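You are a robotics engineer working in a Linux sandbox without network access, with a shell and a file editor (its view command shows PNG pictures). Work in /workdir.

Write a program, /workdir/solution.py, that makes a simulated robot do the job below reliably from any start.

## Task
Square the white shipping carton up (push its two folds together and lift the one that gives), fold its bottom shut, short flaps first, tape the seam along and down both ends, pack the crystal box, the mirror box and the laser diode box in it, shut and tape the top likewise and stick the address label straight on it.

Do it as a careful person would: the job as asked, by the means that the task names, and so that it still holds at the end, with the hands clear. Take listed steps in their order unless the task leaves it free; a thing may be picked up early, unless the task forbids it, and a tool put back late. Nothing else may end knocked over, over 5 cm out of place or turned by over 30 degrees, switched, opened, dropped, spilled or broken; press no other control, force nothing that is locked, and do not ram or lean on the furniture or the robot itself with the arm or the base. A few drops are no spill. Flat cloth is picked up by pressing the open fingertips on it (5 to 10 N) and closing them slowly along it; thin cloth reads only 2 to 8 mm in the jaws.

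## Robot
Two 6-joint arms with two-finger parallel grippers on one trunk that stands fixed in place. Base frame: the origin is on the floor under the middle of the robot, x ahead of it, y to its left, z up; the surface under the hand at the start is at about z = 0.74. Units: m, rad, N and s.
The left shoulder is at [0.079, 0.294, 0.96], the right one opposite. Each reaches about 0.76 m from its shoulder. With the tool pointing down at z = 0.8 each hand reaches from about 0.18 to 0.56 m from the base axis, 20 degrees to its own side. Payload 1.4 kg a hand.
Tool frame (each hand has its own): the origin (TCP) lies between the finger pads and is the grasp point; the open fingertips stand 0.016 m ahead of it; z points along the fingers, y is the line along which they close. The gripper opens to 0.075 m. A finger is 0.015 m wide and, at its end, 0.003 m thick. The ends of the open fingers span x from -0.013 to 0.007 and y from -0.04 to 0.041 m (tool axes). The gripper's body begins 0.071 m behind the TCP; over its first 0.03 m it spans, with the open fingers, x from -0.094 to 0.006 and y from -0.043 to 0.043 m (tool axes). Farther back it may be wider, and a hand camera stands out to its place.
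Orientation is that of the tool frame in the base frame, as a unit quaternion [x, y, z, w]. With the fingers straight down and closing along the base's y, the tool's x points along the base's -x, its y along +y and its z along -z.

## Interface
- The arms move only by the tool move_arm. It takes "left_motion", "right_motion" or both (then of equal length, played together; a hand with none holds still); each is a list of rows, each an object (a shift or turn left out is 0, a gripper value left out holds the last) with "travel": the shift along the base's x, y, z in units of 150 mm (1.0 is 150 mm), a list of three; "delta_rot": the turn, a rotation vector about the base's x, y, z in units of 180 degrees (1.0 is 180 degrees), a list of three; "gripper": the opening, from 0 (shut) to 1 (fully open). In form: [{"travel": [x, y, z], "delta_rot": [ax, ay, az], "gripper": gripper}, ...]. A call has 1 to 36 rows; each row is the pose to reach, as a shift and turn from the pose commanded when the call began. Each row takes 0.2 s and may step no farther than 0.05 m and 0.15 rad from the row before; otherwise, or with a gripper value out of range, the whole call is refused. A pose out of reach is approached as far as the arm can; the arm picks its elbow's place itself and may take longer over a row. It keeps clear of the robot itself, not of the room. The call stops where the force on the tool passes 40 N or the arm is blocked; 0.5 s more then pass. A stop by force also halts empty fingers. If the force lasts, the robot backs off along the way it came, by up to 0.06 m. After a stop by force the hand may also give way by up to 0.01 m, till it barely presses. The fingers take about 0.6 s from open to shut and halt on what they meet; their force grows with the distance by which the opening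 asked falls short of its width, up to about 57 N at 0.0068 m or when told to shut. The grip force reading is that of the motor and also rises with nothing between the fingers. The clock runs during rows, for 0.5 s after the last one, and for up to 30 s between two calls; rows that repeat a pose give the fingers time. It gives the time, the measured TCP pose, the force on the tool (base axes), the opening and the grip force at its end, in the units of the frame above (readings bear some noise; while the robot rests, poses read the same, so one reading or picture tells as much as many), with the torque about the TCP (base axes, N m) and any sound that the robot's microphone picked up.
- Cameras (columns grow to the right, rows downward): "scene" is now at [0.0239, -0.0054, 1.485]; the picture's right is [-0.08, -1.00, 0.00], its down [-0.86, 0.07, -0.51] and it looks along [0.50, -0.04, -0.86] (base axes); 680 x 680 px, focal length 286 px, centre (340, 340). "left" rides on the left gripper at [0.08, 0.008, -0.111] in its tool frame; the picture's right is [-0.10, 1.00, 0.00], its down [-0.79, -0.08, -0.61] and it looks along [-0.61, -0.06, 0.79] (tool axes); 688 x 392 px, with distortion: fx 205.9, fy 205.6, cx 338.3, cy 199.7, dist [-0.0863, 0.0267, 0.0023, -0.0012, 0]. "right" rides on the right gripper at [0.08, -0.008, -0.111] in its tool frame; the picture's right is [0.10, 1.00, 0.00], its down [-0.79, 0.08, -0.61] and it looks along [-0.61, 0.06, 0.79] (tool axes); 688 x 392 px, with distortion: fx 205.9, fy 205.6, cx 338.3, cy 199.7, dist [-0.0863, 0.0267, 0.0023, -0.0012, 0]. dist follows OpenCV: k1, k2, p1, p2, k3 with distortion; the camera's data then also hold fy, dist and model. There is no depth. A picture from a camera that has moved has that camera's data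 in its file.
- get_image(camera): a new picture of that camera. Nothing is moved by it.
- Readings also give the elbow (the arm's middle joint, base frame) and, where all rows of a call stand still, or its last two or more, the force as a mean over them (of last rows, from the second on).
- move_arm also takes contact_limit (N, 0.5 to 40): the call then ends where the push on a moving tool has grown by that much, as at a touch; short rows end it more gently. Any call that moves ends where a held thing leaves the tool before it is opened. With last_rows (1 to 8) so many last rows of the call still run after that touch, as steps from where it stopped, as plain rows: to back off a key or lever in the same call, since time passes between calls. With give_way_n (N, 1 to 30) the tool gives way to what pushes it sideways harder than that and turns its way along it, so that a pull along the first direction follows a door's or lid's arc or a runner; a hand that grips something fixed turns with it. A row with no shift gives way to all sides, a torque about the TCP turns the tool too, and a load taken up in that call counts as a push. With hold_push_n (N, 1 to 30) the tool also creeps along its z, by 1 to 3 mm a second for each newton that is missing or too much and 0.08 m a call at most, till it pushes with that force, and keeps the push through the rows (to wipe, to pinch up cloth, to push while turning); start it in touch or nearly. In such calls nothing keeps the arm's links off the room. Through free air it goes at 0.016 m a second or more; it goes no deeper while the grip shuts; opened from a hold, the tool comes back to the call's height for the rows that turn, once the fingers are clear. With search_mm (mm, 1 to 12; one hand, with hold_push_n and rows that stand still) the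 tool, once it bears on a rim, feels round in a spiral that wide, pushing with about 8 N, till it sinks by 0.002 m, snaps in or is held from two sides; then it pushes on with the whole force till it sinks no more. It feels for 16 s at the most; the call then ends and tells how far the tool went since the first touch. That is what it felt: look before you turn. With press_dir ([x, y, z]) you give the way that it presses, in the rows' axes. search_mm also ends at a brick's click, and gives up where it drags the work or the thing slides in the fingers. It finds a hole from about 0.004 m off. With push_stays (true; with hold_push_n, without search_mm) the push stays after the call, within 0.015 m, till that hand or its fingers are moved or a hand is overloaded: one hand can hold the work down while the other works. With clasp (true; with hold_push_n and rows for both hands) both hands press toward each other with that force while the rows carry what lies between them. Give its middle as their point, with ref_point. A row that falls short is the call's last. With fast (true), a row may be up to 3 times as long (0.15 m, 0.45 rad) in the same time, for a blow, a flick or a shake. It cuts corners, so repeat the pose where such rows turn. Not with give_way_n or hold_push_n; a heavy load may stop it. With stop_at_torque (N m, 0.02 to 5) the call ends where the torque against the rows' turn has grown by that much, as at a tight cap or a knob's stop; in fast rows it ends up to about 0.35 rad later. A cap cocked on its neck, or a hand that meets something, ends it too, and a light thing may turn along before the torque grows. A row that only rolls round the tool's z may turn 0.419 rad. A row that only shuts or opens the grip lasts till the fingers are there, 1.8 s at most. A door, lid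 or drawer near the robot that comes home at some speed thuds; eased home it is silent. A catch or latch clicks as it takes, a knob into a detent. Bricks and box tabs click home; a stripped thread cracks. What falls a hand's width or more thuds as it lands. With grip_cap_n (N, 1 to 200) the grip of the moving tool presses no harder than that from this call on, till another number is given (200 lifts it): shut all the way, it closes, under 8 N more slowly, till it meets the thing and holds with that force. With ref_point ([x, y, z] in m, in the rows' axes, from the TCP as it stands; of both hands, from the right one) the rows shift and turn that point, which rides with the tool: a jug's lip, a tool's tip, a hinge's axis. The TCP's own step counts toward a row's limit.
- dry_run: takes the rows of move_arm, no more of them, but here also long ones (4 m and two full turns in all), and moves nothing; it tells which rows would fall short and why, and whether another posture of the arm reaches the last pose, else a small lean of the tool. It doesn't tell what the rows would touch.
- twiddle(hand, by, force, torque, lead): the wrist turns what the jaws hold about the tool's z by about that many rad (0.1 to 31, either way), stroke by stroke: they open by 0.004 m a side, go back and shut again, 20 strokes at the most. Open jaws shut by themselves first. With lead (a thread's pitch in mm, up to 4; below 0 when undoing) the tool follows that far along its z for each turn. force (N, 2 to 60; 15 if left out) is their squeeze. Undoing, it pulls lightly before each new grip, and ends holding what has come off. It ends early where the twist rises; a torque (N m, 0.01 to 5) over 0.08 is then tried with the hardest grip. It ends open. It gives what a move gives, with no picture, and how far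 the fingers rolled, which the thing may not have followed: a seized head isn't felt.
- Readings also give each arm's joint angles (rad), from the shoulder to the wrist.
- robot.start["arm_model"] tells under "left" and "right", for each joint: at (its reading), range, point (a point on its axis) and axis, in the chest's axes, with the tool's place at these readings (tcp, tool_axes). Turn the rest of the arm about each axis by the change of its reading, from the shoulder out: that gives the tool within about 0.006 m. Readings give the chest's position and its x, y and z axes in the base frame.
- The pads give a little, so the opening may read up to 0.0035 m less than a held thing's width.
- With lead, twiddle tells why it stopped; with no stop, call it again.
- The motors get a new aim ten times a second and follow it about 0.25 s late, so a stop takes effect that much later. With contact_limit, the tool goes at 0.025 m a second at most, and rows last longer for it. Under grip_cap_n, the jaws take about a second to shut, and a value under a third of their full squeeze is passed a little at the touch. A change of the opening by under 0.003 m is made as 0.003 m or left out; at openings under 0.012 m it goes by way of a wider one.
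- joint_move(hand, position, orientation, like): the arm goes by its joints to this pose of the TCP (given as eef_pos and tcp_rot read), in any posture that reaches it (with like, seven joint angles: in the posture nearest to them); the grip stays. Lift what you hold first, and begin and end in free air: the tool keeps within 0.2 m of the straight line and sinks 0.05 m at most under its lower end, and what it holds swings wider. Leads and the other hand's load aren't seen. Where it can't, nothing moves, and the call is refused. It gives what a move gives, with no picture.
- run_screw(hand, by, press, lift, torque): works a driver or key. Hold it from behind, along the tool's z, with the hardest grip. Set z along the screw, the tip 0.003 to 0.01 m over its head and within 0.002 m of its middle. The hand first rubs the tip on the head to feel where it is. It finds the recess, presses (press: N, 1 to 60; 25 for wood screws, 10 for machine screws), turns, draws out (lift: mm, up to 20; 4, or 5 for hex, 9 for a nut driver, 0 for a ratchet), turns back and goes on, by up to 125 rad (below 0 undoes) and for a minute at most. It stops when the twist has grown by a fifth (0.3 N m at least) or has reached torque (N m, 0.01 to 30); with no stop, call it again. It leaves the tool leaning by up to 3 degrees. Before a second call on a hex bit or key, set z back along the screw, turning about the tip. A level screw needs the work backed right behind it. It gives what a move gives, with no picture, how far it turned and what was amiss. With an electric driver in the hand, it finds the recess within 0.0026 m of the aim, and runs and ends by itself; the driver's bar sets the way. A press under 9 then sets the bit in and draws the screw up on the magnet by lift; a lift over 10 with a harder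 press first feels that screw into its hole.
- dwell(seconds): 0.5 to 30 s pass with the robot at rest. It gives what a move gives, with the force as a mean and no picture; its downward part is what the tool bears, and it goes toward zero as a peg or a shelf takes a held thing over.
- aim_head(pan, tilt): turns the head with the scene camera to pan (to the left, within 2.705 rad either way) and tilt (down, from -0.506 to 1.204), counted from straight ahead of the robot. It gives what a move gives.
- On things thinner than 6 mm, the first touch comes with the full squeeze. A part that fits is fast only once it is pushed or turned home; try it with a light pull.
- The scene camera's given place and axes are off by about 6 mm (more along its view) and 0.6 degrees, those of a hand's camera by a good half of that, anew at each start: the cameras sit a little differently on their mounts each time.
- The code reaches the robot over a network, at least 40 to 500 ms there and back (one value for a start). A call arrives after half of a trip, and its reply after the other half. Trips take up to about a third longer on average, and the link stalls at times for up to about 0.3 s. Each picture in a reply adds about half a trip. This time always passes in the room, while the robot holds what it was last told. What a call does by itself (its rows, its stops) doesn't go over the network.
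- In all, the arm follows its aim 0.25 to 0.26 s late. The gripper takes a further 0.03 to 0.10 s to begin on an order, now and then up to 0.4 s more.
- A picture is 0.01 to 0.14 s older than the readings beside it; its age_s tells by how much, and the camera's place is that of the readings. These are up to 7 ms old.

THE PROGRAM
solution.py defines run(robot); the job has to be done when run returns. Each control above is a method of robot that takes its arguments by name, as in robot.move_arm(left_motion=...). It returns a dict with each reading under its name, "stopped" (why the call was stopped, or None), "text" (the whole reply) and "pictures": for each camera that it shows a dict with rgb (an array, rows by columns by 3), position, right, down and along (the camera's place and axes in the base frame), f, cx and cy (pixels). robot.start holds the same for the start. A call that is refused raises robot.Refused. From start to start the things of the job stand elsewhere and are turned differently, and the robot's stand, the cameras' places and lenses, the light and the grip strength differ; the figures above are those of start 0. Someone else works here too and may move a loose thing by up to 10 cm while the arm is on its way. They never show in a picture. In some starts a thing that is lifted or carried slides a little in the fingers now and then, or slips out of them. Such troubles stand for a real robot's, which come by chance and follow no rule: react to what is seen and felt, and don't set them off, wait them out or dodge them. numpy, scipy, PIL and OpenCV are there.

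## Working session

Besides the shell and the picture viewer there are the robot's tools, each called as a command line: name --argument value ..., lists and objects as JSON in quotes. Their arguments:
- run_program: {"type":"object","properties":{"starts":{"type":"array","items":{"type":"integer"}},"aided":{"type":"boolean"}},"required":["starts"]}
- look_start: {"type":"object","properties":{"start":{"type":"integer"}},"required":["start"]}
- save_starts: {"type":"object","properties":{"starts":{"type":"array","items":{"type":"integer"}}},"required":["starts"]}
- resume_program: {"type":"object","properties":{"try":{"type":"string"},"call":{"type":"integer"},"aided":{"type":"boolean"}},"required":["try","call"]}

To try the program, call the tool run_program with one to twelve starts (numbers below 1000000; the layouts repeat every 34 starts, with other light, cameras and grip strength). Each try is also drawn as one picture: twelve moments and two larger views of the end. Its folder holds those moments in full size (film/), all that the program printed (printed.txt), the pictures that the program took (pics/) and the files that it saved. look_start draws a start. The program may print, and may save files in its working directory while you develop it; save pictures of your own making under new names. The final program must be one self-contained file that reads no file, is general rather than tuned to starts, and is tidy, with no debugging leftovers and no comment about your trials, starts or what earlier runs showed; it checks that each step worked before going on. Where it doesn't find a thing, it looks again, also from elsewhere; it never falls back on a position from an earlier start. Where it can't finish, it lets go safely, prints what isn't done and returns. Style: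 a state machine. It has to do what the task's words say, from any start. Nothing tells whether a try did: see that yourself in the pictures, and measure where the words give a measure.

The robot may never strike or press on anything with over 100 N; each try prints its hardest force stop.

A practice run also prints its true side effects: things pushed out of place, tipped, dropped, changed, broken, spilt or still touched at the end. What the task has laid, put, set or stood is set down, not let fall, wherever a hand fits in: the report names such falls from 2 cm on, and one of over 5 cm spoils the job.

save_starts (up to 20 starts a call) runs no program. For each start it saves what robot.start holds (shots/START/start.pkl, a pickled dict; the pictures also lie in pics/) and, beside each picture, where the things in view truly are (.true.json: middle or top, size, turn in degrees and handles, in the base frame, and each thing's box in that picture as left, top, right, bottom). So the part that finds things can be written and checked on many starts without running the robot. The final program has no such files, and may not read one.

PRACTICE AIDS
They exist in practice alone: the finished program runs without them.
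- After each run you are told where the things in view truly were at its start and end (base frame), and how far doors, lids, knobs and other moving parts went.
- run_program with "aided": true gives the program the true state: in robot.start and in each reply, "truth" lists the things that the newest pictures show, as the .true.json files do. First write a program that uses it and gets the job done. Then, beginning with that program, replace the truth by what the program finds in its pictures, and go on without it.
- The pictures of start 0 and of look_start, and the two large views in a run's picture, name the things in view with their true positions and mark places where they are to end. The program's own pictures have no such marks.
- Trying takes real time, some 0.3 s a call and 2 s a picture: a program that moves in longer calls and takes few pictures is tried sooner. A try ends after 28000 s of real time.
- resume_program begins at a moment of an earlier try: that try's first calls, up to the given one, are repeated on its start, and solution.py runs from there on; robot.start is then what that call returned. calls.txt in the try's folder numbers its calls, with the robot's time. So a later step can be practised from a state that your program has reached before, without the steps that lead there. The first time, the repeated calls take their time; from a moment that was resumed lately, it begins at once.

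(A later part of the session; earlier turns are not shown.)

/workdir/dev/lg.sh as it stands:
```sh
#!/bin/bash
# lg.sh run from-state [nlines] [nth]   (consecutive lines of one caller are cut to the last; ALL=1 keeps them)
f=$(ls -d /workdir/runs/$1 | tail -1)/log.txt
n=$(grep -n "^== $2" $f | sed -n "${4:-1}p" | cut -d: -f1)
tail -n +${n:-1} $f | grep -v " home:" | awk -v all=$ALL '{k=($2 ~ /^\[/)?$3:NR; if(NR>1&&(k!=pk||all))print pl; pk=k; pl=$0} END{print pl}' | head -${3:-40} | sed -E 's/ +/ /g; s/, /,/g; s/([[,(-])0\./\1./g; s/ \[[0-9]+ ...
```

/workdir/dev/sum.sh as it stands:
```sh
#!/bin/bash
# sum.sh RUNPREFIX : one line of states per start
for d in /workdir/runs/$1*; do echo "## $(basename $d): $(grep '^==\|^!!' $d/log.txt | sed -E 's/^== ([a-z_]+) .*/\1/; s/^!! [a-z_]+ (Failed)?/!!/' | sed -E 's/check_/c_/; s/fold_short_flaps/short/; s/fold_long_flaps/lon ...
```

run_program --starts '[181,182,183,184,186,187]' --aided true

```text
start 181: the program ran to its end; ended at 1477 s after 694 calls; force stops 0; side effects: none; picture: runs/152_start181/film.png
truly, at the start (base frame, m): white shipping carton middle [0.451, -0.097, 0.742], turned -61.0 degrees; crystal box middle [0.369, 0.245, 0.757], turned -42.0 degrees; white shipping carton inside top [0.412, -0.119, 0.818], turned -61.0 degrees; mirror box middle [0.528, 0.126, 0.757], turned 144.0 degrees; laser diode box middle [0.399, 0.083, 0.755], turned -15.0 degrees; address label middle [0.652, 0.147, 0.815], turned -120.0 degrees; white shipping carton left bottom flap middle [0.359, -0.107, 0.748], turned to 0.0 degrees (shut 90.0, open 0.0); white shipping carton front bottom flap middle [0.373, -0.14, 0.742], turned to 0.0 degrees (shut 90.0, open 0.0); white shipping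 carton left wall middle [0.434, -0.067, 0.748], turned to 2.0 degrees (shut 90.0, open 0.0); white shipping carton left top flap middle [0.508, -0.026, 0.748], turned to 0.0 degrees (shut 90.0, open 0.0); white shipping carton back bottom flap middle [0.445, -0.272, 0.751], turned to 0.0 degrees (shut 90.0, open 0.0); white shipping carton front top flap middle [0.529, -0.055, 0.742], turned to 0.0 degrees (shut 90.0, open 0.0); label feeder middle [0.675, 0.134, 0.777], turned -120.0 degrees; white shipping carton back wall middle [0.523, -0.229, 0.751], turned to 178.0 degrees (shut 90.0, open 0.0); white shipping carton back top flap middle [0.601, -0.186, 0.751], turned to 0.0 degrees (shut 90.0, open 0.0)
truly, at the end (base frame, m): white shipping carton middle [0.513, -0.146, 0.792], turned -95.0 degrees; address label middle [0.464, -0.142, 0.845], turned 175.0 degrees; white shipping carton right wall middle [0.427, -0.251, 0.792], turned to 90.0 degrees (shut 90.0, open 0.0); red tape gun middle [0.493, -0.463, 0.769], turned 23.0 degrees; white shipping carton right top flap middle [0.431, -0.213, 0.839], turned to 89.8 degrees (shut 90.0, open 0.0); white shipping carton back top flap middle [0.398, -0.136, 0.843], turned to 90.1 degrees (shut 90.0, open 0.0); white shipping carton back wall middle [0.36, -0.133, 0.792], turned to 90.0 degrees (shut 90.0, open 0.0)
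truly, parts that move: white shipping carton left bottom flap turns from 90 (shut) to 0 (open) degrees: 0 at the start, -0.5 to 98.9 on the way, 89.7 at the end; white shipping carton front bottom flap turns from 90 (shut) to 0 (open) degrees: 0 at the start, 0 to 90.3 on the way, 90 at the end; white shipping carton left wall turns from 90 (shut) to 0 (open) degrees: 2 at the start, 2 to 135 on the way, 90 at the end; white shipping carton left top flap turns from 90 (shut) to 0 (open) degrees: 0 at the start, 0 to 100.2 on the way, 89.8 at the end; white shipping carton back bottom flap turns from 90 (shut) to 0 (open) degrees: 0 at the start, -21.6 to 90.3 on the way, 90 at the end; white shipping carton front top flap turns from 90 (shut) to 0 (open) degrees: 0 at the start, -10.8 to 90.3 on the way, 90.1 at the end; white shipping carton back wall turns from 90 (shut) to 0 (open) degrees: 178 at the start, 45 to 178 on the way, 90 at the end; white shipping carton back top flap turns from 90 (shut) to 0 (open) degrees: 0 at the start, -21.2 to 90.3 on the way, 90.1 at the end
tape: the arm was stopped (stopped in row 7 (right hand): the held thing left the tool; the commanded pose is now the measured one)
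The job is at its end.

start 182: the program ran to its end; ended at 1465 s after 747 calls; force stops 0; side effects: none; picture: runs/152_start182/film.png
truly, at the start (base frame, m): white shipping carton middle [0.418, -0.102, 0.742], turned -104.0 degrees; crystal box middle [0.443, 0.257, 0.757], turned 11.0 degrees; white shipping carton inside top [0.375, -0.092, 0.818], turned -104.0 degrees; mirror box middle [0.35, 0.082, 0.757], turned -89.0 degrees; laser diode box middle [0.439, 0.132, 0.755], turned 172.0 degrees; address label middle [0.581, 0.14, 0.815], turned -72.0 degrees; white shipping carton left bottom flap middle [0.344, -0.048, 0.748], turned to 0.0 degrees (shut 90.0, open 0.0); white shipping carton front bottom flap middle [0.332, -0.081, 0.742], turned to 0.0 degrees (shut 90.0, open 0.0); white shipping carton back bottom flap middle [0.296, -0.227, 0.751], turned to 0.0 degrees (shut 90.0, open 0.0); white shipping carton left wall middle [0.426, -0.068, 0.748], turned to 2.0 degrees (shut 90.0, open 0.0); label feeder middle [0.605, 0.148, 0.777], turned -72.0 degrees; white shipping carton back wall middle [0.383, -0.248, 0.751], turned to 178.0 degrees (shut 90.0, open 0.0); white shipping carton left top flap middle [0.509, -0.088, 0.748], turned to 0.0 degrees (shut 90.0, open 0.0); white shipping carton front top flap middle [0.504, -0.123, 0.742], turned to 0.0 degrees (shut 90.0, open 0.0); white shipping carton back top flap middle [0.469, -0.269, 0.751], turned to 0.0 degrees (shut 90.0, open 0.0)
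truly, at the end (base frame, m): white shipping carton middle [0.518, -0.144, 0.792], turned -95.0 degrees; address label middle [0.471, -0.141, 0.845], turned 177.0 degrees; red tape gun middle [0.469, -0.483, 0.769], turned 22.0 degrees; white shipping carton right wall middle [0.431, -0.249, 0.792], turned to 89.8 degrees (shut 90.0, open 0.0); white shipping carton right top flap middle [0.435, -0.211, 0.839], turned to 89.8 degrees (shut 90.0, open 0.0); white shipping carton back top flap middle [0.402, -0.135, 0.843], turned to 90.1 degrees (shut 90.0, open 0.0); white shipping carton back wall middle [0.364, -0.131, 0.792], turned to 90.2 degrees (shut 90.0, open 0.0)
truly, parts that move: white shipping carton left bottom flap turns from 90 (shut) to 0 (open) degrees: 0 at the start, -0.2 to 97.2 on the way, 89.7 at the end; white shipping carton front bottom flap turns from 90 (shut) to 0 (open) degrees: 0 at the start, -7.7 to 90.3 on the way, 90 at the end; white shipping carton back bottom flap turns from 90 (shut) to 0 (open) degrees: 0 at the start, -20.4 to 90.3 on the way, 90 at the end; white shipping carton left wall turns from 90 (shut) to 0 (open) degrees: 2 at the start, 2 to 135 on the way, 89.8 at the end; white shipping carton back wall turns from 90 (shut) to 0 (open) degrees: 178 at the start, 45 to 178 on the way, 90.2 at the end; white shipping carton left top flap turns from 90 (shut) to 0 (open) degrees: 0 at the start, 0 to 100.6 on the way, 89.8 at the end; white shipping carton front top flap turns from 90 (shut) to 0 (open) degrees: 0 at the start, -9.9 to 90.3 on the way, 90.1 at the end; white shipping carton back top flap turns from 90 (shut) to 0 (open) degrees: 0 at the start, -20.5 to 90.3 on the way, 90.1 at the end
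tape: the arm was stopped (stopped in row 23 (right hand): the held thing left the tool; the commanded pose is now the measured one)
tape: the tape gun had to be dragged within reach
The job is at its end.

start 183: the program ran to its end; ended at 1437 s after 686 calls; force stops 0; side effects: none; picture: runs/152_start183/film.png
truly, at the start (base frame, m): white shipping carton middle [0.502, -0.091, 0.742], turned -76.0 degrees; crystal box middle [0.395, 0.212, 0.757], turned -114.0 degrees; white shipping carton inside top [0.458, -0.101, 0.818], turned -76.0 degrees; mirror box middle [0.485, 0.128, 0.757], turned 23.0 degrees; laser diode box middle [0.336, 0.063, 0.755], turned -13.0 degrees; address label middle [0.593, 0.132, 0.815], turned -111.0 degrees; white shipping carton left bottom flap middle [0.411, -0.076, 0.748], turned to 0.0 degrees (shut 90.0, open 0.0); white shipping carton front bottom flap middle [0.415, -0.111, 0.742], turned to 0.0 degrees (shut 90.0, open 0.0); white shipping carton back bottom flap middle [0.45, -0.257, 0.751], turned to 0.0 degrees (shut 90.0, open 0.0); label feeder middle [0.617, 0.123, 0.777], turned -111.0 degrees; white shipping carton left wall middle [0.494, -0.056, 0.748], turned to 2.0 degrees (shut 90.0, open 0.0); white shipping carton back wall middle [0.537, -0.236, 0.751], turned to 178.0 degrees (shut 90.0, open 0.0); white shipping carton left top flap middle [0.576, -0.037, 0.748], turned to 0.0 degrees (shut 90.0, open 0.0); white shipping carton front top flap middle [0.588, -0.07, 0.742], turned to 0.0 degrees (shut 90.0, open 0.0); white shipping carton back top flap middle [0.623, -0.216, 0.751], turned to 0.0 degrees (shut 90.0, open 0.0)
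truly, at the end (base frame, m): white shipping carton middle [0.516, -0.144, 0.792], turned -95.0 degrees; address label middle [0.465, -0.143, 0.845], turned 176.0 degrees; white shipping carton right wall middle [0.43, -0.249, 0.792], turned to 90.0 degrees (shut 90.0, open 0.0); white shipping carton right top flap middle [0.434, -0.211, 0.839], turned to 89.8 degrees (shut 90.0, open 0.0); red tape gun middle [0.532, -0.503, 0.769], turned -6.0 degrees; white shipping carton back top flap middle [0.401, -0.134, 0.843], turned to 90.1 degrees (shut 90.0, open 0.0); white shipping carton back wall middle [0.363, -0.131, 0.792], turned to 90.0 degrees (shut 90.0, open 0.0)
truly, parts that move: white shipping carton left bottom flap turns from 90 (shut) to 0 (open) degrees: 0 at the start, -0.1 to 97.5 on the way, 89.7 at the end; white shipping carton front bottom flap turns from 90 (shut) to 0 (open) degrees: 0 at the start, -10.4 to 90.3 on the way, 90 at the end; white shipping carton back bottom flap turns from 90 (shut) to 0 (open) degrees: 0 at the start, -20.9 to 90.3 on the way, 90 at the end; white shipping carton left wall turns from 90 (shut) to 0 (open) degrees: 2 at the start, 2 to 135 on the way, 90 at the end; white shipping carton back wall turns from 90 (shut) to 0 (open) degrees: 178 at the start, 45 to 178 on the way, 90 at the end; white shipping carton left top flap turns from 90 (shut) to 0 (open) degrees: 0 at the start, 0 to 101.4 on the way, 89.8 at the end; white shipping carton front top flap turns from 90 (shut) to 0 (open) degrees: 0 at the start, -10.9 to 90.3 on the way, 90.1 at the end; white shipping carton back top flap turns from 90 (shut) to 0 (open) degrees: 0 at the start, -20 to 90.3 on the way, 90.1 at the end
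pack: the arm was stopped (stopped in row 3 (left hand): the held thing left the tool; the commanded pose is now the measured one)
The job is at its end.

start 184: the program ran to its end; ended at 1320 s after 703 calls; force stops 0; side effects: none; picture: runs/152_start184/film.png
truly, at the start (base frame, m): white shipping carton middle [0.347, -0.098, 0.742], turned -78.0 degrees; crystal box middle [0.295, 0.219, 0.757], turned 78.0 degrees; white shipping carton inside top [0.303, -0.107, 0.818], turned -78.0 degrees; mirror box middle [0.384, 0.075, 0.757], turned -153.0 degrees; laser diode box middle [0.225, 0.036, 0.755], turned -24.0 degrees; address label middle [0.535, 0.155, 0.815], turned -97.0 degrees; white shipping carton left wall middle [0.34, -0.063, 0.748], turned to 2.0 degrees (shut 90.0, open 0.0); white shipping carton left bottom flap middle [0.256, -0.08, 0.748], turned to 0.0 degrees (shut 90.0, open 0.0); white shipping carton front bottom flap middle [0.26, -0.115, 0.742], turned to 0.0 degrees (shut 90.0, open 0.0); white shipping carton left top flap middle [0.423, -0.046, 0.748], turned to 0.0 degrees (shut 90.0, open 0.0); white shipping carton front top flap middle [0.434, -0.08, 0.742], turned to 0.0 degrees (shut 90.0, open 0.0); white shipping carton back wall middle [0.377, -0.245, 0.751], turned to 178.0 degrees (shut 90.0, open 0.0); white shipping carton back bottom flap middle [0.29, -0.262, 0.751], turned to 0.0 degrees (shut 90.0, open 0.0); white shipping carton back top flap middle [0.464, -0.227, 0.751], turned to 0.0 degrees (shut 90.0, open 0.0); label feeder middle [0.561, 0.152, 0.777], turned -97.0 degrees; red tape gun middle [0.418, -0.451, 0.769], turned 5.0 degrees
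truly, at the end (base frame, m): white shipping carton middle [0.514, -0.144, 0.792], turned -95.0 degrees; address label middle [0.466, -0.139, 0.845], turned 177.0 degrees; red tape gun middle [0.416, -0.45, 0.769], turned 4.0 degrees; white shipping carton right wall middle [0.427, -0.248, 0.792], turned to 89.7 degrees (shut 90.0, open 0.0); white shipping carton right top flap middle [0.431, -0.21, 0.839], turned to 89.8 degrees (shut 90.0, open 0.0); label feeder middle [0.561, 0.152, 0.777], turned -97.0 degrees; white shipping carton back top flap middle [0.399, -0.134, 0.843], turned to 90.1 degrees (shut 90.0, open 0.0); white shipping carton back wall middle [0.361, -0.13, 0.792], turned to 90.3 degrees (shut 90.0, open 0.0); white shipping carton left wall middle [0.448, -0.026, 0.792], turned to 89.7 degrees (shut 90.0, open 0.0)
truly, parts that move: white shipping carton left wall turns from 90 (shut) to 0 (open) degrees: 2 at the start, 2 to 135 on the way, 89.7 at the end; white shipping carton left bottom flap turns from 90 (shut) to 0 (open) degrees: 0 at the start, -0.5 to 91.7 on the way, 89.7 at the end; white shipping carton front bottom flap turns from 90 (shut) to 0 (open) degrees: 0 at the start, -2.1 to 90.3 on the way, 90 at the end; white shipping carton left top flap turns from 90 (shut) to 0 (open) degrees: 0 at the start, 0 to 99.2 on the way, 89.8 at the end; white shipping carton front top flap turns from 90 (shut) to 0 (open) degrees: 0 at the start, -10.8 to 90.3 on the way, 90.1 at the end; white shipping carton back wall turns from 90 (shut) to 0 (open) degrees: 178 at the start, 45 to 178 on the way, 90.3 at the end; white shipping carton back bottom flap turns from 90 (shut) to 0 (open) degrees: 0 at the start, -21.5 to 90.3 on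 the way, 90 at the end; white shipping carton back top flap turns from 90 (shut) to 0 (open) degrees: 0 at the start, -21.2 to 90.3 on the way, 90.1 at the end
square_up: the fold did not give
The job is at its end.

start 186: the program ran to its end; ended at 1350 s after 721 calls; force stops 1, the hardest at 40 N; side effects: none; picture: runs/152_start186/film.png
truly, at the start (base frame, m): white shipping carton middle [0.522, -0.137, 0.742], turned -89.0 degrees; crystal box middle [0.357, -0.049, 0.757], turned 149.0 degrees; white shipping carton inside top [0.478, -0.137, 0.818], turned -89.0 degrees; mirror box middle [0.458, 0.1, 0.757], turned -125.0 degrees; laser diode box middle [0.444, 0.243, 0.755], turned 61.0 degrees; address label middle [0.59, 0.167, 0.815], turned -90.0 degrees; white shipping carton front bottom flap middle [0.433, -0.138, 0.742], turned to 0.0 degrees (shut 90.0, open 0.0); white shipping carton left bottom flap middle [0.437, -0.103, 0.748], turned to 0.0 degrees (shut 90.0, open 0.0); white shipping carton back bottom flap middle [0.435, -0.288, 0.751], turned to 0.0 degrees (shut 90.0, open 0.0); label feeder middle [0.616, 0.167, 0.777], turned -90.0 degrees; white shipping carton left wall middle [0.522, -0.101, 0.748], turned to 2.0 degrees (shut 90.0, open 0.0); white shipping carton back wall middle [0.524, -0.286, 0.751], turned to 178.0 degrees (shut 90.0, open 0.0); white shipping carton left top flap middle [0.607, -0.1, 0.748], turned to 0.0 degrees (shut 90.0, open 0.0); white shipping carton front top flap middle [0.611, -0.135, 0.742], turned to 0.0 degrees (shut 90.0, open 0.0); white shipping carton back top flap middle [0.613, -0.285, 0.751], turned to 0.0 degrees (shut 90.0, open 0.0)
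truly, at the end (base frame, m): white shipping carton middle [0.514, -0.144, 0.792], turned -94.0 degrees; address label middle [0.47, -0.143, 0.845], turned 178.0 degrees; white shipping carton right wall middle [0.43, -0.25, 0.792], turned to 90.1 degrees (shut 90.0, open 0.0); white shipping carton right top flap middle [0.433, -0.212, 0.839], turned to 89.8 degrees (shut 90.0, open 0.0); red tape gun middle [0.522, -0.515, 0.769], turned 9.0 degrees; white shipping carton back top flap middle [0.399, -0.136, 0.843], turned to 90.1 degrees (shut 90.0, open 0.0); white shipping carton back wall middle [0.361, -0.133, 0.792], turned to 89.9 degrees (shut 90.0, open 0.0); white shipping carton left wall middle [0.445, -0.027, 0.792], turned to 90.1 degrees (shut 90.0, open 0.0)
truly, parts that move: white shipping carton front bottom flap turns from 90 (shut) to 0 (open) degrees: 0 at the start, -8.4 to 90.3 on the way, 90 at the end; white shipping carton left bottom flap turns from 90 (shut) to 0 (open) degrees: 0 at the start, 0 to 98.9 on the way, 89.7 at the end; white shipping carton back bottom flap turns from 90 (shut) to 0 (open) degrees: 0 at the start, -21.2 to 90.3 on the way, 90 at the end; white shipping carton left wall turns from 90 (shut) to 0 (open) degrees: 2 at the start, 2 to 135 on the way, 90.1 at the end; white shipping carton back wall turns from 90 (shut) to 0 (open) degrees: 178 at the start, 45 to 178 on the way, 89.9 at the end; white shipping carton left top flap turns from 90 (shut) to 0 (open) degrees: 0 at the start, 0 to 100.6 on the way, 89.8 at the end; white shipping carton front top flap turns from 90 (shut) to 0 (open) degrees: 0 at the start, -9.9 to 90.3 on the way, 90.1 at the end; white shipping carton back top flap turns from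 90 (shut) to 0 (open) degrees: 0 at the start, -33.1 to 90.3 on the way, 90.1 at the end
square_up: the arm was stopped (stopped in row 9 (left hand): the force on the tool passed its limit at 40 N (the readings are from after the stop); the commanded pose is now the measured one)
pack: the laser diode box is not in the fingers
The job is at its end.

start 187: the program ran to its end; ended at 1452 s after 679 calls; force stops 0; side effects: none; picture: runs/152_start187/film.png
truly, at the start (base frame, m): white shipping carton middle [0.45, 0.009, 0.742], turned -61.0 degrees; crystal box middle [0.453, 0.232, 0.757], turned 172.0 degrees; white shipping carton inside top [0.411, -0.012, 0.818], turned -61.0 degrees; mirror box middle [0.364, 0.2, 0.757], turned 110.0 degrees; laser diode box middle [0.372, 0.328, 0.755], turned 4.0 degrees; address label middle [0.628, 0.215, 0.815], turned -103.0 degrees; white shipping carton front bottom flap middle [0.372, -0.034, 0.742], turned to 0.0 degrees (shut 90.0, open 0.0); white shipping carton left bottom flap middle [0.358, -0.001, 0.748], turned to 0.0 degrees (shut 90.0, open 0.0); white shipping carton back bottom flap middle [0.444, -0.165, 0.751], turned to 0.0 degrees (shut 90.0, open 0.0); white shipping carton left wall middle [0.433, 0.04, 0.748], turned to 2.0 degrees (shut 90.0, open 0.0); white shipping carton back wall middle [0.522, -0.122, 0.751], turned to 178.0 degrees (shut 90.0, open 0.0); white shipping carton left top flap middle [0.507, 0.081, 0.748], turned to 0.0 degrees (shut 90.0, open 0.0); white shipping carton front top flap middle [0.527, 0.052, 0.742], turned to 0.0 degrees (shut 90.0, open 0.0); white shipping carton back top flap middle [0.6, -0.079, 0.751], turned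 to 0.0 degrees (shut 90.0, open 0.0); label feeder middle [0.654, 0.209, 0.777], turned -103.0 degrees; red tape gun middle [0.541, -0.399, 0.769], turned -12.0 degrees
truly, at the end (base frame, m): white shipping carton middle [0.516, -0.144, 0.793], turned -97.0 degrees; address label middle [0.46, -0.139, 0.845], turned 174.0 degrees; white shipping carton right wall middle [0.426, -0.247, 0.792], turned to 89.5 degrees (shut 90.0, open 0.0); white shipping carton right top flap middle [0.43, -0.209, 0.839], turned to 89.8 degrees (shut 90.0, open 0.0); red tape gun middle [0.537, -0.398, 0.769], turned -13.0 degrees; white shipping carton back top flap middle [0.401, -0.132, 0.843], turned to 90.1 degrees (shut 90.0, open 0.0); white shipping carton back wall middle [0.363, -0.127, 0.792], turned to 90.5 degrees (shut 90.0, open 0.0)
truly, parts that move: white shipping carton front bottom flap turns from 90 (shut) to 0 (open) degrees: 0 at the start, -1.2 to 90.3 on the way, 90 at the end; white shipping carton left bottom flap turns from 90 (shut) to 0 (open) degrees: 0 at the start, -0.6 to 95.1 on the way, 89.7 at the end; white shipping carton back bottom flap turns from 90 (shut) to 0 (open) degrees: 0 at the start, -21.2 to 90.3 on the way, 90 at the end; white shipping carton left wall turns from 90 (shut) to 0 (open) degrees: 2 at the start, 2 to 135 on the way, 89.5 at the end; white shipping carton back wall turns from 90 (shut) to 0 (open) degrees: 178 at the start, 45 to 178 on the way, 90.5 at the end; white shipping carton left top flap turns from 90 (shut) to 0 (open) degrees: 0 at the start, 0 to 98.6 on the way, 89.8 at the end; white shipping carton front top flap turns from 90 (shut) to 0 (open) degrees: 0 at the start, -10.2 to 90.3 on the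 way, 90 at the end; white shipping carton back top flap turns from 90 (shut) to 0 (open) degrees: 0 at the start, -21.5 to 90.3 on the way, 90.1 at the end
square_up: the fold did not give
The job is at its end.
```

```bash
cd /workdir && dev/sum.sh 152
```

```text
## 152_start181:  survey make_roomx2 clear_gun slide_flatx2 square_up c_square stand_up c_standing short long tape c_tape turnx3 tape !!('the arm was stopped (stopped in row 7 (right hand): the held thing c_tape tape c_tape TIPPED PACKED short long TAPED FINISHED
taped 1.00 1.00; taped 0.33 0.00; taped 1.00 1.00; taped 1.00 1.00; taped 1.00 1.00; askew 0.19 0.00; 
## 152_start182:  survey make_roomx3 clear_gun slide_flatx2 square_up c_square stand_up c_standing short long TAPED TIPPED PACKED short long tape !!('the arm was stopped (stopped in row 23 (right hand): the held thin c_tape tape !!('the tape gun had to be dragged within reach') c_tape TAPED FINISHED
taped 1.00 1.00; taped 1.00 1.00; taped 0.00 0.00; taped 0.00 0.00; taped 1.00 1.00; taped 1.00 1.00; askew 1.57 0.02; 
## 152_start183:  survey make_roomx2 clear_gun slide_flatx2 square_up c_square stand_up c_standing short long TAPED TIPPED pack !!('the arm was stopped (stopped in row 3 (left hand): the held thing c_packing PACKED short long TAPED FINISHED
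taped 1.00 1.00; taped 1.00 1.00; taped 1.00 1.00; taped 1.00 1.00; askew 0.03 0.01; 
## 152_start184:  survey make_roomx3 clear_gun slide_flatx2 square_up !!('the fold did not give') c_square slide_flat square_up c_square stand_up c_standing short long TAPED TIPPED PACKED short long TAPED FINISHED
taped 1.00 1.00; taped 1.00 1.00; taped 1.00 1.00; taped 1.00 1.00; askew 1.38 0.03; 
## 152_start186:  survey make_roomx3 clear_gun slide_flatx2 square_up !!('the arm was stopped (stopped in row 9 (left hand): the force on th c_square slide_flatx2 square_up c_square stand_up c_standing short long TAPED TIPPED pack c_packing pack c_packing pack !!('the laser diode box is not in the fingers') c_packing pack c_packing short long TAPED FINISHED
taped 1.00 1.00; taped 1.00 1.00; taped 1.00 1.00; taped 1.00 1.00; askew 1.32 0.01; 
## 152_start187:  START !!('the fold did not give') c_square slide_flat square_up c_square stand_up c_standing short long TAPED TIPPED PACKED short long TAPED FINISHED
taped 1.00 1.00; taped 1.00 1.00; taped 1.00 1.00; taped 1.00 1.00; askew 0.00 0.00; 
```

```bash
cd /workdir && ALL=1 dev/lg.sh '152_start186' 'square_up' 14 | cut -c1-170; grep -h -B3 "passed its limit" runs/1[0-5]*/log.txt | grep -v "^!!" | sed -E 's/ +/ /g; s/, /,/g' | cut -c1-150 | tail -24
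```

```text
== square_up bottom call 93 t 132 | C[.421,-.099,.742] y-92 rz0.744 w2
 ? find_tube False None T(.421,-.099,-2.0)
 ? find_flat (.419,-.173,-1.1) T(.421,-.099,-2.0)
 95 :1366 l e[-4,5,-4] F[1,-1,-2] g0 r e[-3,0,0] F[0,0,0] g75 | C[.421,-.099,.742] y-92 rz0.744 w2
 96 :1367 l e[-5,4,-4] F[1,-1,-1] g0 r e[2,-2,2] F[0,0,-1] g75 | C[.421,-.099,.742] y-92 rz0.744 w2
 97 :1368 l e[-5,4,5] F[5,-6,-10] g0 r e[2,-1,2] F[0,0,-1] g75 | C[.421,-.099,.742] y-92 rz0.744 w2
 98 :1373 l e[-5,4,-1] F[2,-3,-5] g0 r e[3,-19,1] F[0,3,0] g75 | C[.423,-.09,.742] y-92 rz0.744 w2
 99 :1375 l e[-6,2,0] F[2,-8,-5] g0 r e[0,-1,-1] F[0,7,1] g75 | C[.422,-.09,.75] y-93 t4 rz0.767 w2
 100 :1375 l e[0,0,0] F[0,0,0] g0 r e[0,0,0] F[0,0,0] g75 stopped in row 9 (left hand): the force on the tool passed its limit at 40 N (the readings are from after the st
!! square_up Failed('the arm was stopped (stopped in row 9 (left hand): the force on the tool passed its limit at 40 N (the readings are from after the stop); the command
 ODD {'stops so far': '1,the hardest at 40 N'}
 101 :915 r e[0,7,1] F[0,-1,0] g75 | C[.423,-.087,.743] y-94 t1 rz0.744 w2
 ODD {'stops so far': '1,the hardest at 40 N'}
 102 :918 r e[0,7,1] F[0,-1,0] g75 | C[.421,-.089,.744] y-96 t1 rz0.743 w2
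 82 [145] square_up:1257 l e[-6,33,-11] a6 F[6,-13,-13] g0 m44 r e[4,-17,-1] a4 F[0,3,0] g75 m31 | C[0.411,-0.094,0.742] y-89 t0 w61
 W [33,4] [[-11,22,22],[2,-3,2]]
 83 [146] square_up:1257 l e[-7,45,-11] a9 F[8,-17,-20] g0 m44 LAG51 r e[6,-16,1] a4 F[0,3,-1] g75 m30 | C[0.411,-0.095,0.742] y-89 t0 w67
 84 [152] square_up:1258 r e[0,0,0] a0 F[0,0,0] g75 m30 stopped in row 23 (left hand): the force on the tool passed its limit at 40 N (the readings ar
--
 783 [1507] ease_off:897<recover:1769 r e[1,0,0] a0 F[0,0,0] g24 m15 H[93,-33,11] gf53 | C[0.509,-0.148,0.792] y-96 t90 w90 bat=90 let=90 rit=90 frt=9
 ODD {'stops so far': '1'}
 784 [1509] ease_off:902<recover:1769 r e[1,15,-10] a5 F[3,-2,7] g22 m29 H[77,-27,63] gf53 | C[0.509,-0.148,0.792] y-96 t90 w90 bat=90 let=90 rit=90 f
 785 [1513] put_back:906<recover:1769 r e[0,0,0] a0 F[0,0,0] g22 m17 H[44,-20,97] gf53 stopped in row 16 (right hand): the force on the tool passed it
--
 450 [897] take:867<take_box:1059 l e[-7,-39,18] a8 F[0,5,-10] g74 m37 | C[0.312,-0.069,0.792] y91 t90 w90
 451 [898] take:868<take_box:1059 l e[-4,-41,16] a9 F[0,6,-9] g74 m48 | C[0.312,-0.069,0.792] y91 t90 w90
 ? refine (0.315,0.393,32.6) T(0.236,-0.070,181.0)
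 453 [901] take:873<take_box:1059 l e[0,0,0] a0 F[0,0,0] g75 m25 stopped in row 8 (left hand): the force on the tool passed its limit at 40 N (the rea
--
 111 [163] square_up:1349 l e[-5,5,6] a1 F[6,-8,-13] g0 m42 r e[1,0,3] a0 F[0,0,-1] g75 m41 | C[0.419,-0.098,0.742] y-90 t0 rz0.744 w2
 112 [165] square_up:1354 l e[-3,4,1] a1 F[2,-3,-6] g0 m42 r e[3,-17,2] a4 F[0,3,-1] g75 m34 | C[0.421,-0.086,0.742] y-90 t0 rz0.744 w2
 113 [167] square_up:1356 l e[-3,2,2] a1 F[2,-9,-5] g0 m42 r e[1,2,0] a2 F[0,6,0] g75 m36 | C[0.421,-0.086,0.75] y-90 t4 rz0.767 w2
 114 [170] square_up:1356 l e[0,0,0] a0 F[0,0,0] g0 m43 r e[0,0,0] a0 F[0,0,0] g75 m38 stopped in row 9 (left hand): the force on the tool passed its 
--
 97 [140] square_up:1368 l e[-5,4,5] a1 F[5,-6,-10] g0 m49 r e[2,-1,2] a0 F[0,0,-1] g75 m41 | C[0.421,-0.099,0.742] y-92 t0 rz0.744 w2
 98 [142] square_up:1373 l e[-5,4,-1] a1 F[2,-3,-5] g0 m49 r e[3,-19,1] a3 F[0,3,0] g75 m34 | C[0.423,-0.09,0.742] y-92 t0 rz0.744 w2
 99 [144] square_up:1375 l e[-6,2,0] a1 F[2,-8,-5] g0 m49 r e[0,-1,-1] a1 F[0,7,1] g75 m36 | C[0.422,-0.09,0.75] y-93 t4 rz0.767 w2
 100 [146] square_up:1375 l e[0,0,0] a0 F[0,0,0] g0 m48 r e[0,0,0] a0 F[0,0,0] g75 m37 stopped in row 9 (left hand): the force on the tool passed its 
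```

run_program --starts '[188,189,190,191,192,193]' --aided true

```text
start 188: the program ran to its end; ended at 1350 s after 686 calls; force stops 0; side effects: none; picture: runs/153_start188/film.png
truly, at the start (base frame, m): white shipping carton middle [0.447, -0.11, 0.742], turned 16.0 degrees; crystal box middle [0.497, 0.323, 0.757], turned 172.0 degrees; white shipping carton inside top [0.459, -0.153, 0.818], turned 16.0 degrees; mirror box middle [0.412, 0.103, 0.757], turned 162.0 degrees; laser diode box middle [0.353, 0.196, 0.755], turned -171.0 degrees; address label middle [0.499, 0.163, 0.815], turned -91.0 degrees; white shipping carton left wall middle [0.413, -0.12, 0.748], turned to 2.0 degrees (shut 90.0, open 0.0); white shipping carton left top flap middle [0.39, -0.039, 0.748], turned to 0.0 degrees (shut 90.0, open 0.0); white shipping carton left bottom flap middle [0.437, -0.202, 0.748], turned to 0.0 degrees (shut 90.0, open 0.0); white shipping carton front top flap middle [0.423, -0.025, 0.742], turned to 0.0 degrees (shut 90.0, open 0.0); white shipping carton front bottom flap middle [0.472, -0.196, 0.742], turned to 0.0 degrees (shut 90.0, open 0.0); label feeder middle [0.525, 0.163, 0.777], turned -91.0 degrees; white shipping carton back wall middle [0.591, -0.069, 0.751], turned to 178.0 degrees (shut 90.0, open 0.0); white shipping carton back top flap middle [0.567, 0.016, 0.751], turned to 0.0 degrees (shut 90.0, open 0.0); white shipping carton back bottom flap middle [0.616, -0.154, 0.751], turned to 0.0 degrees (shut 90.0, open 0.0); red tape gun middle [0.512, -0.439, 0.769], turned 5.0 degrees
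truly, at the end (base frame, m): white shipping carton middle [0.514, -0.146, 0.792], turned -95.0 degrees; address label middle [0.463, -0.144, 0.845], turned 176.0 degrees; white shipping carton right wall middle [0.428, -0.251, 0.792], turned to 90.0 degrees (shut 90.0, open 0.0); white shipping carton right top flap middle [0.432, -0.213, 0.839], turned to 89.8 degrees (shut 90.0, open 0.0); red tape gun middle [0.506, -0.439, 0.769], turned 5.0 degrees; label feeder middle [0.525, 0.162, 0.777], turned -91.0 degrees; white shipping carton back top flap middle [0.399, -0.136, 0.843], turned to 90.1 degrees (shut 90.0, open 0.0); white shipping carton back wall middle [0.361, -0.133, 0.792], turned to 90.0 degrees (shut 90.0, open 0.0); white shipping carton left wall middle [0.447, -0.028, 0.792], turned to 90.0 degrees (shut 90.0, open 0.0)
truly, parts that move: white shipping carton left wall turns from 90 (shut) to 0 (open) degrees: 2 at the start, 2 to 135 on the way, 90 at the end; white shipping carton left top flap turns from 90 (shut) to 0 (open) degrees: 0 at the start, 0 to 99.1 on the way, 89.8 at the end; white shipping carton left bottom flap turns from 90 (shut) to 0 (open) degrees: 0 at the start, -0.8 to 98 on the way, 89.7 at the end; white shipping carton front top flap turns from 90 (shut) to 0 (open) degrees: 0 at the start, -10.1 to 90.3 on the way, 90.1 at the end; white shipping carton front bottom flap turns from 90 (shut) to 0 (open) degrees: 0 at the start, 0 to 90.3 on the way, 90 at the end; white shipping carton back wall turns from 90 (shut) to 0 (open) degrees: 178 at the start, 45 to 178 on the way, 90 at the end; white shipping carton back top flap turns from 90 (shut) to 0 (open) degrees: 0 at the start, -19.7 to 90.3 on the way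, 90.1 at the end; white shipping carton back bottom flap turns from 90 (shut) to 0 (open) degrees: 0 at the start, -20.6 to 90.3 on the way, 90 at the end
The job is at its end.

start 189: the program ran to its end; ended at 1334 s after 712 calls; force stops 0; side effects: none; picture: runs/153_start189/film.png
truly, at the start (base frame, m): crystal box middle [0.378, 0.076, 0.757], turned -38.0 degrees; white shipping carton inside top [0.434, -0.122, 0.818], turned -108.0 degrees; mirror box middle [0.506, 0.037, 0.757], turned -86.0 degrees; laser diode box middle [0.479, 0.206, 0.755], turned -70.0 degrees; address label middle [0.622, 0.098, 0.815], turned -90.0 degrees; white shipping carton front bottom flap middle [0.392, -0.108, 0.742], turned to 0.0 degrees (shut 90.0, open 0.0); white shipping carton left bottom flap middle [0.406, -0.076, 0.748], turned to 0.0 degrees (shut 90.0, open 0.0); white shipping carton back bottom flap middle [0.347, -0.251, 0.751], turned to 0.0 degrees (shut 90.0, open 0.0); white shipping carton left wall middle [0.487, -0.102, 0.748], turned to 2.0 degrees (shut 90.0, open 0.0); white shipping carton back wall middle [0.431, -0.278, 0.751], turned to 178.0 degrees (shut 90.0, open 0.0); white shipping carton left top flap middle [0.568, -0.127, 0.748], turned to 0.0 degrees (shut 90.0, open 0.0); white shipping carton front top flap middle [0.561, -0.162, 0.742], turned to 0.0 degrees (shut 90.0, open 0.0); white shipping carton back top flap middle [0.516, -0.305, 0.751], turned to 0.0 degrees (shut 90.0, open 0.0); label feeder middle [0.648, 0.098, 0.777], turned -90.0 degrees
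truly, at the end (base frame, m): white shipping carton middle [0.522, -0.139, 0.792], turned -97.0 degrees; address label middle [0.473, -0.132, 0.845], turned 175.0 degrees; white shipping carton right wall middle [0.432, -0.242, 0.792], turned to 89.5 degrees (shut 90.0, open 0.0); white shipping carton right top flap middle [0.437, -0.204, 0.839], turned to 89.8 degrees (shut 90.0, open 0.0); red tape gun middle [0.53, -0.453, 0.769], turned 15.0 degrees; white shipping carton back top flap middle [0.407, -0.127, 0.843], turned to 90.1 degrees (shut 90.0, open 0.0); white shipping carton back wall middle [0.369, -0.122, 0.792], turned to 90.5 degrees (shut 90.0, open 0.0)
truly, parts that move: white shipping carton front bottom flap turns from 90 (shut) to 0 (open) degrees: 0 at the start, -10.5 to 90.3 on the way, 90 at the end; white shipping carton left bottom flap turns from 90 (shut) to 0 (open) degrees: 0 at the start, -0.1 to 98 on the way, 89.7 at the end; white shipping carton back bottom flap turns from 90 (shut) to 0 (open) degrees: 0 at the start, -21.1 to 90.3 on the way, 90 at the end; white shipping carton left wall turns from 90 (shut) to 0 (open) degrees: 2 at the start, 2 to 135 on the way, 89.5 at the end; white shipping carton back wall turns from 90 (shut) to 0 (open) degrees: 178 at the start, 45 to 178 on the way, 90.5 at the end; white shipping carton left top flap turns from 90 (shut) to 0 (open) degrees: 0 at the start, -0.6 to 98.8 on the way, 89.8 at the end; white shipping carton front top flap turns from 90 (shut) to 0 (open) degrees: 0 at the start, -10.6 to 90.3 on the way, 90.1 at the end; white shipping carton back top flap turns from 90 (shut) to 0 (open) degrees: 0 at the start, -20.3 to 90.3 on the way, 90.1 at the end
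pack: the mirror box is not to be seen
tape: the arm was stopped (stopped in row 30 (right hand): the held thing left the tool; the commanded pose is now the measured one)
The job is at its end.

start 190: the program ran to its end; ended at 1365 s after 649 calls; force stops 0; side effects: none; picture: runs/153_start190/film.png
truly, at the start (base frame, m): white shipping carton middle [0.41, -0.111, 0.742], turned -88.0 degrees; crystal box middle [0.315, 0.209, 0.757], turned 171.0 degrees; white shipping carton inside top [0.365, -0.113, 0.818], turned -88.0 degrees; mirror box middle [0.371, 0.118, 0.757], turned -10.0 degrees; laser diode box middle [0.462, 0.199, 0.755], turned 42.0 degrees; address label middle [0.578, 0.125, 0.815], turned -105.0 degrees; white shipping carton left bottom flap middle [0.324, -0.079, 0.748], turned to 0.0 degrees (shut 90.0, open 0.0); white shipping carton front bottom flap middle [0.321, -0.114, 0.742], turned to 0.0 degrees (shut 90.0, open 0.0); white shipping carton left wall middle [0.409, -0.076, 0.748], turned to 2.0 degrees (shut 90.0, open 0.0); white shipping carton back bottom flap middle [0.326, -0.264, 0.751], turned to 0.0 degrees (shut 90.0, open 0.0); white shipping carton back wall middle [0.415, -0.261, 0.751], turned to 178.0 degrees (shut 90.0, open 0.0); white shipping carton left top flap middle [0.493, -0.073, 0.748], turned to 0.0 degrees (shut 90.0, open 0.0); white shipping carton front top flap middle [0.498, -0.108, 0.742], turned to 0.0 degrees (shut 90.0, open 0.0); white shipping carton back top flap middle [0.503, -0.258, 0.751], turned to 0.0 degrees (shut 90.0, open 0.0); label feeder middle [0.604, 0.119, 0.777], turned -105.0 degrees
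truly, at the end (base frame, m): white shipping carton middle [0.513, -0.142, 0.792], turned -96.0 degrees; address label middle [0.461, -0.139, 0.845], turned 174.0 degrees; white shipping carton right wall middle [0.425, -0.246, 0.792], turned to 89.3 degrees (shut 90.0, open 0.0); white shipping carton right top flap middle [0.429, -0.208, 0.839], turned to 89.8 degrees (shut 90.0, open 0.0); red tape gun middle [0.551, -0.504, 0.769], turned -5.0 degrees; white shipping carton back top flap middle [0.398, -0.132, 0.843], turned to 90.1 degrees (shut 90.0, open 0.0); white shipping carton back wall middle [0.36, -0.128, 0.792], turned to 90.7 degrees (shut 90.0, open 0.0)
truly, parts that move: white shipping carton left bottom flap turns from 90 (shut) to 0 (open) degrees: 0 at the start, -0.2 to 100.8 on the way, 89.7 at the end; white shipping carton front bottom flap turns from 90 (shut) to 0 (open) degrees: 0 at the start, -1.3 to 90.3 on the way, 90 at the end; white shipping carton left wall turns from 90 (shut) to 0 (open) degrees: 2 at the start, 2 to 135 on the way, 89.4 at the end; white shipping carton back bottom flap turns from 90 (shut) to 0 (open) degrees: 0 at the start, -22.3 to 90.3 on the way, 90 at the end; white shipping carton back wall turns from 90 (shut) to 0 (open) degrees: 178 at the start, 45 to 178 on the way, 90.7 at the end; white shipping carton left top flap turns from 90 (shut) to 0 (open) degrees: 0 at the start, 0 to 100 on the way, 89.8 at the end; white shipping carton front top flap turns from 90 (shut) to 0 (open) degrees: 0 at the start, -10.1 to 90.3 on the way, 90 at the end; white shipping carton back top flap turns from 90 (shut) to 0 (open) degrees: 0 at the start, -21.8 to 90.3 on the way, 90.1 at the end
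The job is at its end.

start 191: the program ran to its end; ended at 1428 s after 737 calls; force stops 0; side effects: none; picture: runs/153_start191/film.png
truly, at the start (base frame, m): white shipping carton middle [0.335, -0.019, 0.742], turned -62.0 degrees; crystal box middle [0.458, 0.381, 0.757], turned -109.0 degrees; white shipping carton inside top [0.295, -0.04, 0.818], turned -62.0 degrees; mirror box middle [0.347, 0.241, 0.757], turned -78.0 degrees; laser diode box middle [0.242, 0.257, 0.755], turned -59.0 degrees; address label middle [0.441, 0.209, 0.815], turned -92.0 degrees; white shipping carton left bottom flap middle [0.243, -0.028, 0.748], turned to 0.0 degrees (shut 90.0, open 0.0); white shipping carton front bottom flap middle [0.256, -0.061, 0.742], turned to 0.0 degrees (shut 90.0, open 0.0); white shipping carton left wall middle [0.318, 0.012, 0.748], turned to 2.0 degrees (shut 90.0, open 0.0); white shipping carton back bottom flap middle [0.326, -0.193, 0.751], turned to 0.0 degrees (shut 90.0, open 0.0); white shipping carton left top flap middle [0.393, 0.051, 0.748], turned to 0.0 degrees (shut 90.0, open 0.0); white shipping carton back wall middle [0.405, -0.152, 0.751], turned to 178.0 degrees (shut 90.0, open 0.0); white shipping carton front top flap middle [0.413, 0.022, 0.742], turned to 0.0 degrees (shut 90.0, open 0.0); label feeder middle [0.467, 0.208, 0.777], turned -92.0 degrees; white shipping carton back top flap middle [0.483, -0.11, 0.751], turned to 0.0 degrees (shut 90.0, open 0.0); leaflet middle [0.676, -0.007, 0.873], turned -92.0 degrees
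truly, at the end (base frame, m): white shipping carton middle [0.513, -0.145, 0.792], turned -96.0 degrees; address label middle [0.468, -0.139, 0.845], turned 176.0 degrees; red tape gun middle [0.408, -0.425, 0.769], turned -3.0 degrees; label feeder middle [0.467, 0.208, 0.777], turned -92.0 degrees; white shipping carton right wall middle [0.425, -0.249, 0.792], turned to 89.7 degrees (shut 90.0, open 0.0); white shipping carton right top flap middle [0.429, -0.211, 0.839], turned to 89.8 degrees (shut 90.0, open 0.0); white shipping carton back top flap middle [0.398, -0.134, 0.843], turned to 90.1 degrees (shut 90.0, open 0.0); white shipping carton back wall middle [0.36, -0.131, 0.792], turned to 90.3 degrees (shut 90.0, open 0.0)
truly, parts that move: white shipping carton left bottom flap turns from 90 (shut) to 0 (open) degrees: 0 at the start, -0.6 to 95.1 on the way, 89.7 at the end; white shipping carton front bottom flap turns from 90 (shut) to 0 (open) degrees: 0 at the start, -1.2 to 90.3 on the way, 90 at the end; white shipping carton left wall turns from 90 (shut) to 0 (open) degrees: 2 at the start, 2 to 135 on the way, 89.7 at the end; white shipping carton back bottom flap turns from 90 (shut) to 0 (open) degrees: 0 at the start, -20.5 to 90.3 on the way, 90 at the end; white shipping carton left top flap turns from 90 (shut) to 0 (open) degrees: 0 at the start, -1.7 to 97.9 on the way, 89.8 at the end; white shipping carton back wall turns from 90 (shut) to 0 (open) degrees: 178 at the start, 45 to 178 on the way, 90.3 at the end; white shipping carton front top flap turns from 90 (shut) to 0 (open) degrees: 0 at the start, -10.4 to 90.3 on the way, 90.1 at the end; white shipping carton back top flap turns from 90 (shut) to 0 (open) degrees: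 0 at the start, -20.3 to 90.3 on the way, 90.1 at the end
square_up: the fold did not give
square_up: the fold did not give
pack: the laser diode box is not in the fingers
The job is at its end.

start 192: the program ran to its end; ended at 1346 s after 678 calls; force stops 0; side effects: none; picture: runs/153_start192/film.png
truly, at the start (base frame, m): crystal box middle [0.335, 0.057, 0.757], turned 5.0 degrees; white shipping carton inside top [0.421, -0.138, 0.818], turned -104.0 degrees; mirror box middle [0.465, 0.055, 0.757], turned 162.0 degrees; laser diode box middle [0.395, 0.178, 0.755], turned -122.0 degrees; address label middle [0.544, 0.237, 0.815], turned -89.0 degrees; white shipping carton left bottom flap middle [0.391, -0.094, 0.748], turned to 0.0 degrees (shut 90.0, open 0.0); white shipping carton front bottom flap middle [0.378, -0.127, 0.742], turned to 0.0 degrees (shut 90.0, open 0.0); white shipping carton left wall middle [0.473, -0.114, 0.748], turned to 2.0 degrees (shut 90.0, open 0.0); white shipping carton back bottom flap middle [0.342, -0.272, 0.751], turned to 0.0 degrees (shut 90.0, open 0.0); white shipping carton back wall middle [0.428, -0.294, 0.751], turned to 178.0 degrees (shut 90.0, open 0.0); white shipping carton left top flap middle [0.555, -0.135, 0.748], turned to 0.0 degrees (shut 90.0, open 0.0); white shipping carton front top flap middle [0.551, -0.17, 0.742], turned to 0.0 degrees (shut 90.0, open 0.0); label feeder middle [0.57, 0.238, 0.777], turned -89.0 degrees; white shipping carton back top flap middle [0.514, -0.315, 0.751], turned to 0.0 degrees (shut 90.0, open 0.0)
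truly, at the end (base frame, m): white shipping carton middle [0.516, -0.147, 0.792], turned -96.0 degrees; address label middle [0.469, -0.144, 0.845], turned 176.0 degrees; white shipping carton right wall middle [0.429, -0.251, 0.792], turned to 90.0 degrees (shut 90.0, open 0.0); white shipping carton right top flap middle [0.433, -0.213, 0.839], turned to 89.8 degrees (shut 90.0, open 0.0); label feeder middle [0.57, 0.238, 0.777], turned -89.0 degrees; white shipping carton back top flap middle [0.401, -0.135, 0.843], turned to 90.1 degrees (shut 90.0, open 0.0); white shipping carton back wall middle [0.363, -0.132, 0.792], turned to 90.0 degrees (shut 90.0, open 0.0); red tape gun middle [0.558, -0.458, 0.769], turned 16.0 degrees; white shipping carton left wall middle [0.451, -0.028, 0.792], turned to 90.0 degrees (shut 90.0, open 0.0)
truly, parts that move: white shipping carton left bottom flap turns from 90 (shut) to 0 (open) degrees: 0 at the start, -0.7 to 98.7 on the way, 89.7 at the end; white shipping carton front bottom flap turns from 90 (shut) to 0 (open) degrees: 0 at the start, -10.2 to 90.3 on the way, 90 at the end; white shipping carton left wall turns from 90 (shut) to 0 (open) degrees: 2 at the start, 2 to 135 on the way, 90 at the end; white shipping carton back bottom flap turns from 90 (shut) to 0 (open) degrees: 0 at the start, -21 to 90.3 on the way, 90 at the end; white shipping carton back wall turns from 90 (shut) to 0 (open) degrees: 178 at the start, 45 to 178 on the way, 90 at the end; white shipping carton left top flap turns from 90 (shut) to 0 (open) degrees: 0 at the start, 0 to 99.9 on the way, 89.8 at the end; white shipping carton front top flap turns from 90 (shut) to 0 (open) degrees: 0 at the start, -10.4 to 90.3 on the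 way, 90.1 at the end; white shipping carton back top flap turns from 90 (shut) to 0 (open) degrees: 0 at the start, -16.2 to 90.3 on the way, 90.1 at the end
The job is at its end.

start 193: the program ran to its end; ended at 1284 s after 652 calls; force stops 0; side effects: none; picture: runs/153_start193/film.png
truly, at the start (base frame, m): white shipping carton middle [0.395, -0.004, 0.742], turned -113.0 degrees; crystal box middle [0.351, 0.317, 0.757], turned 160.0 degrees; white shipping carton inside top [0.354, 0.013, 0.818], turned -113.0 degrees; mirror box middle [0.438, 0.241, 0.757], turned -12.0 degrees; laser diode box middle [0.276, 0.195, 0.755], turned -55.0 degrees; address label middle [0.53, 0.256, 0.815], turned -91.0 degrees; white shipping carton back bottom flap middle [0.255, -0.108, 0.751], turned to 0.0 degrees (shut 90.0, open 0.0); white shipping carton front bottom flap middle [0.313, 0.03, 0.742], turned to 0.0 degrees (shut 90.0, open 0.0); white shipping carton left bottom flap middle [0.33, 0.061, 0.748], turned to 0.0 degrees (shut 90.0, open 0.0); white shipping carton back wall middle [0.337, -0.142, 0.751], turned to 178.0 degrees (shut 90.0, open 0.0); white shipping carton left wall middle [0.408, 0.028, 0.748], turned to 2.0 degrees (shut 90.0, open 0.0); label feeder middle [0.556, 0.256, 0.777], turned -91.0 degrees; white shipping carton back top flap middle [0.419, -0.177, 0.751], turned to 0.0 degrees (shut 90.0, open 0.0); white shipping carton front top flap middle [0.477, -0.039, 0.742], turned to 0.0 degrees (shut 90.0, open 0.0); white shipping carton left top flap middle [0.487, -0.005, 0.748], turned to 0.0 degrees (shut 90.0, open 0.0); leaflet middle [0.676, -0.064, 0.873], turned -87.0 degrees
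truly, at the end (base frame, m): white shipping carton middle [0.521, -0.144, 0.792], turned -99.0 degrees; address label middle [0.475, -0.139, 0.845], turned 172.0 degrees; red tape gun middle [0.451, -0.422, 0.769], turned 20.0 degrees; white shipping carton right wall middle [0.428, -0.244, 0.792], turned to 89.6 degrees (shut 90.0, open 0.0); white shipping carton right top flap middle [0.434, -0.206, 0.839], turned to 89.8 degrees (shut 90.0, open 0.0); label feeder middle [0.556, 0.256, 0.777], turned -91.0 degrees; white shipping carton back top flap middle [0.407, -0.128, 0.843], turned to 90.1 degrees (shut 90.0, open 0.0); white shipping carton back wall middle [0.369, -0.122, 0.792], turned to 90.4 degrees (shut 90.0, open 0.0)
truly, parts that move: white shipping carton back bottom flap turns from 90 (shut) to 0 (open) degrees: 0 at the start, -21.4 to 90.3 on the way, 90 at the end; white shipping carton front bottom flap turns from 90 (shut) to 0 (open) degrees: 0 at the start, -9.7 to 90.3 on the way, 90 at the end; white shipping carton left bottom flap turns from 90 (shut) to 0 (open) degrees: 0 at the start, -0.1 to 94.4 on the way, 89.7 at the end; white shipping carton back wall turns from 90 (shut) to 0 (open) degrees: 178 at the start, 45 to 178 on the way, 90.4 at the end; white shipping carton left wall turns from 90 (shut) to 0 (open) degrees: 2 at the start, 2 to 135 on the way, 89.6 at the end; white shipping carton back top flap turns from 90 (shut) to 0 (open) degrees: 0 at the start, -20.9 to 90.3 on the way, 90.1 at the end; white shipping carton front top flap turns from 90 (shut) to 0 (open) degrees: 0 at the start, -9.9 to 90.3 on the way, 90.1 at the end; white shipping carton left top flap turns from 90 (shut) to 0 (open) degrees: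 0 at the start, 0 to 99.7 on the way, 89.8 at the end
The job is at its end.
```

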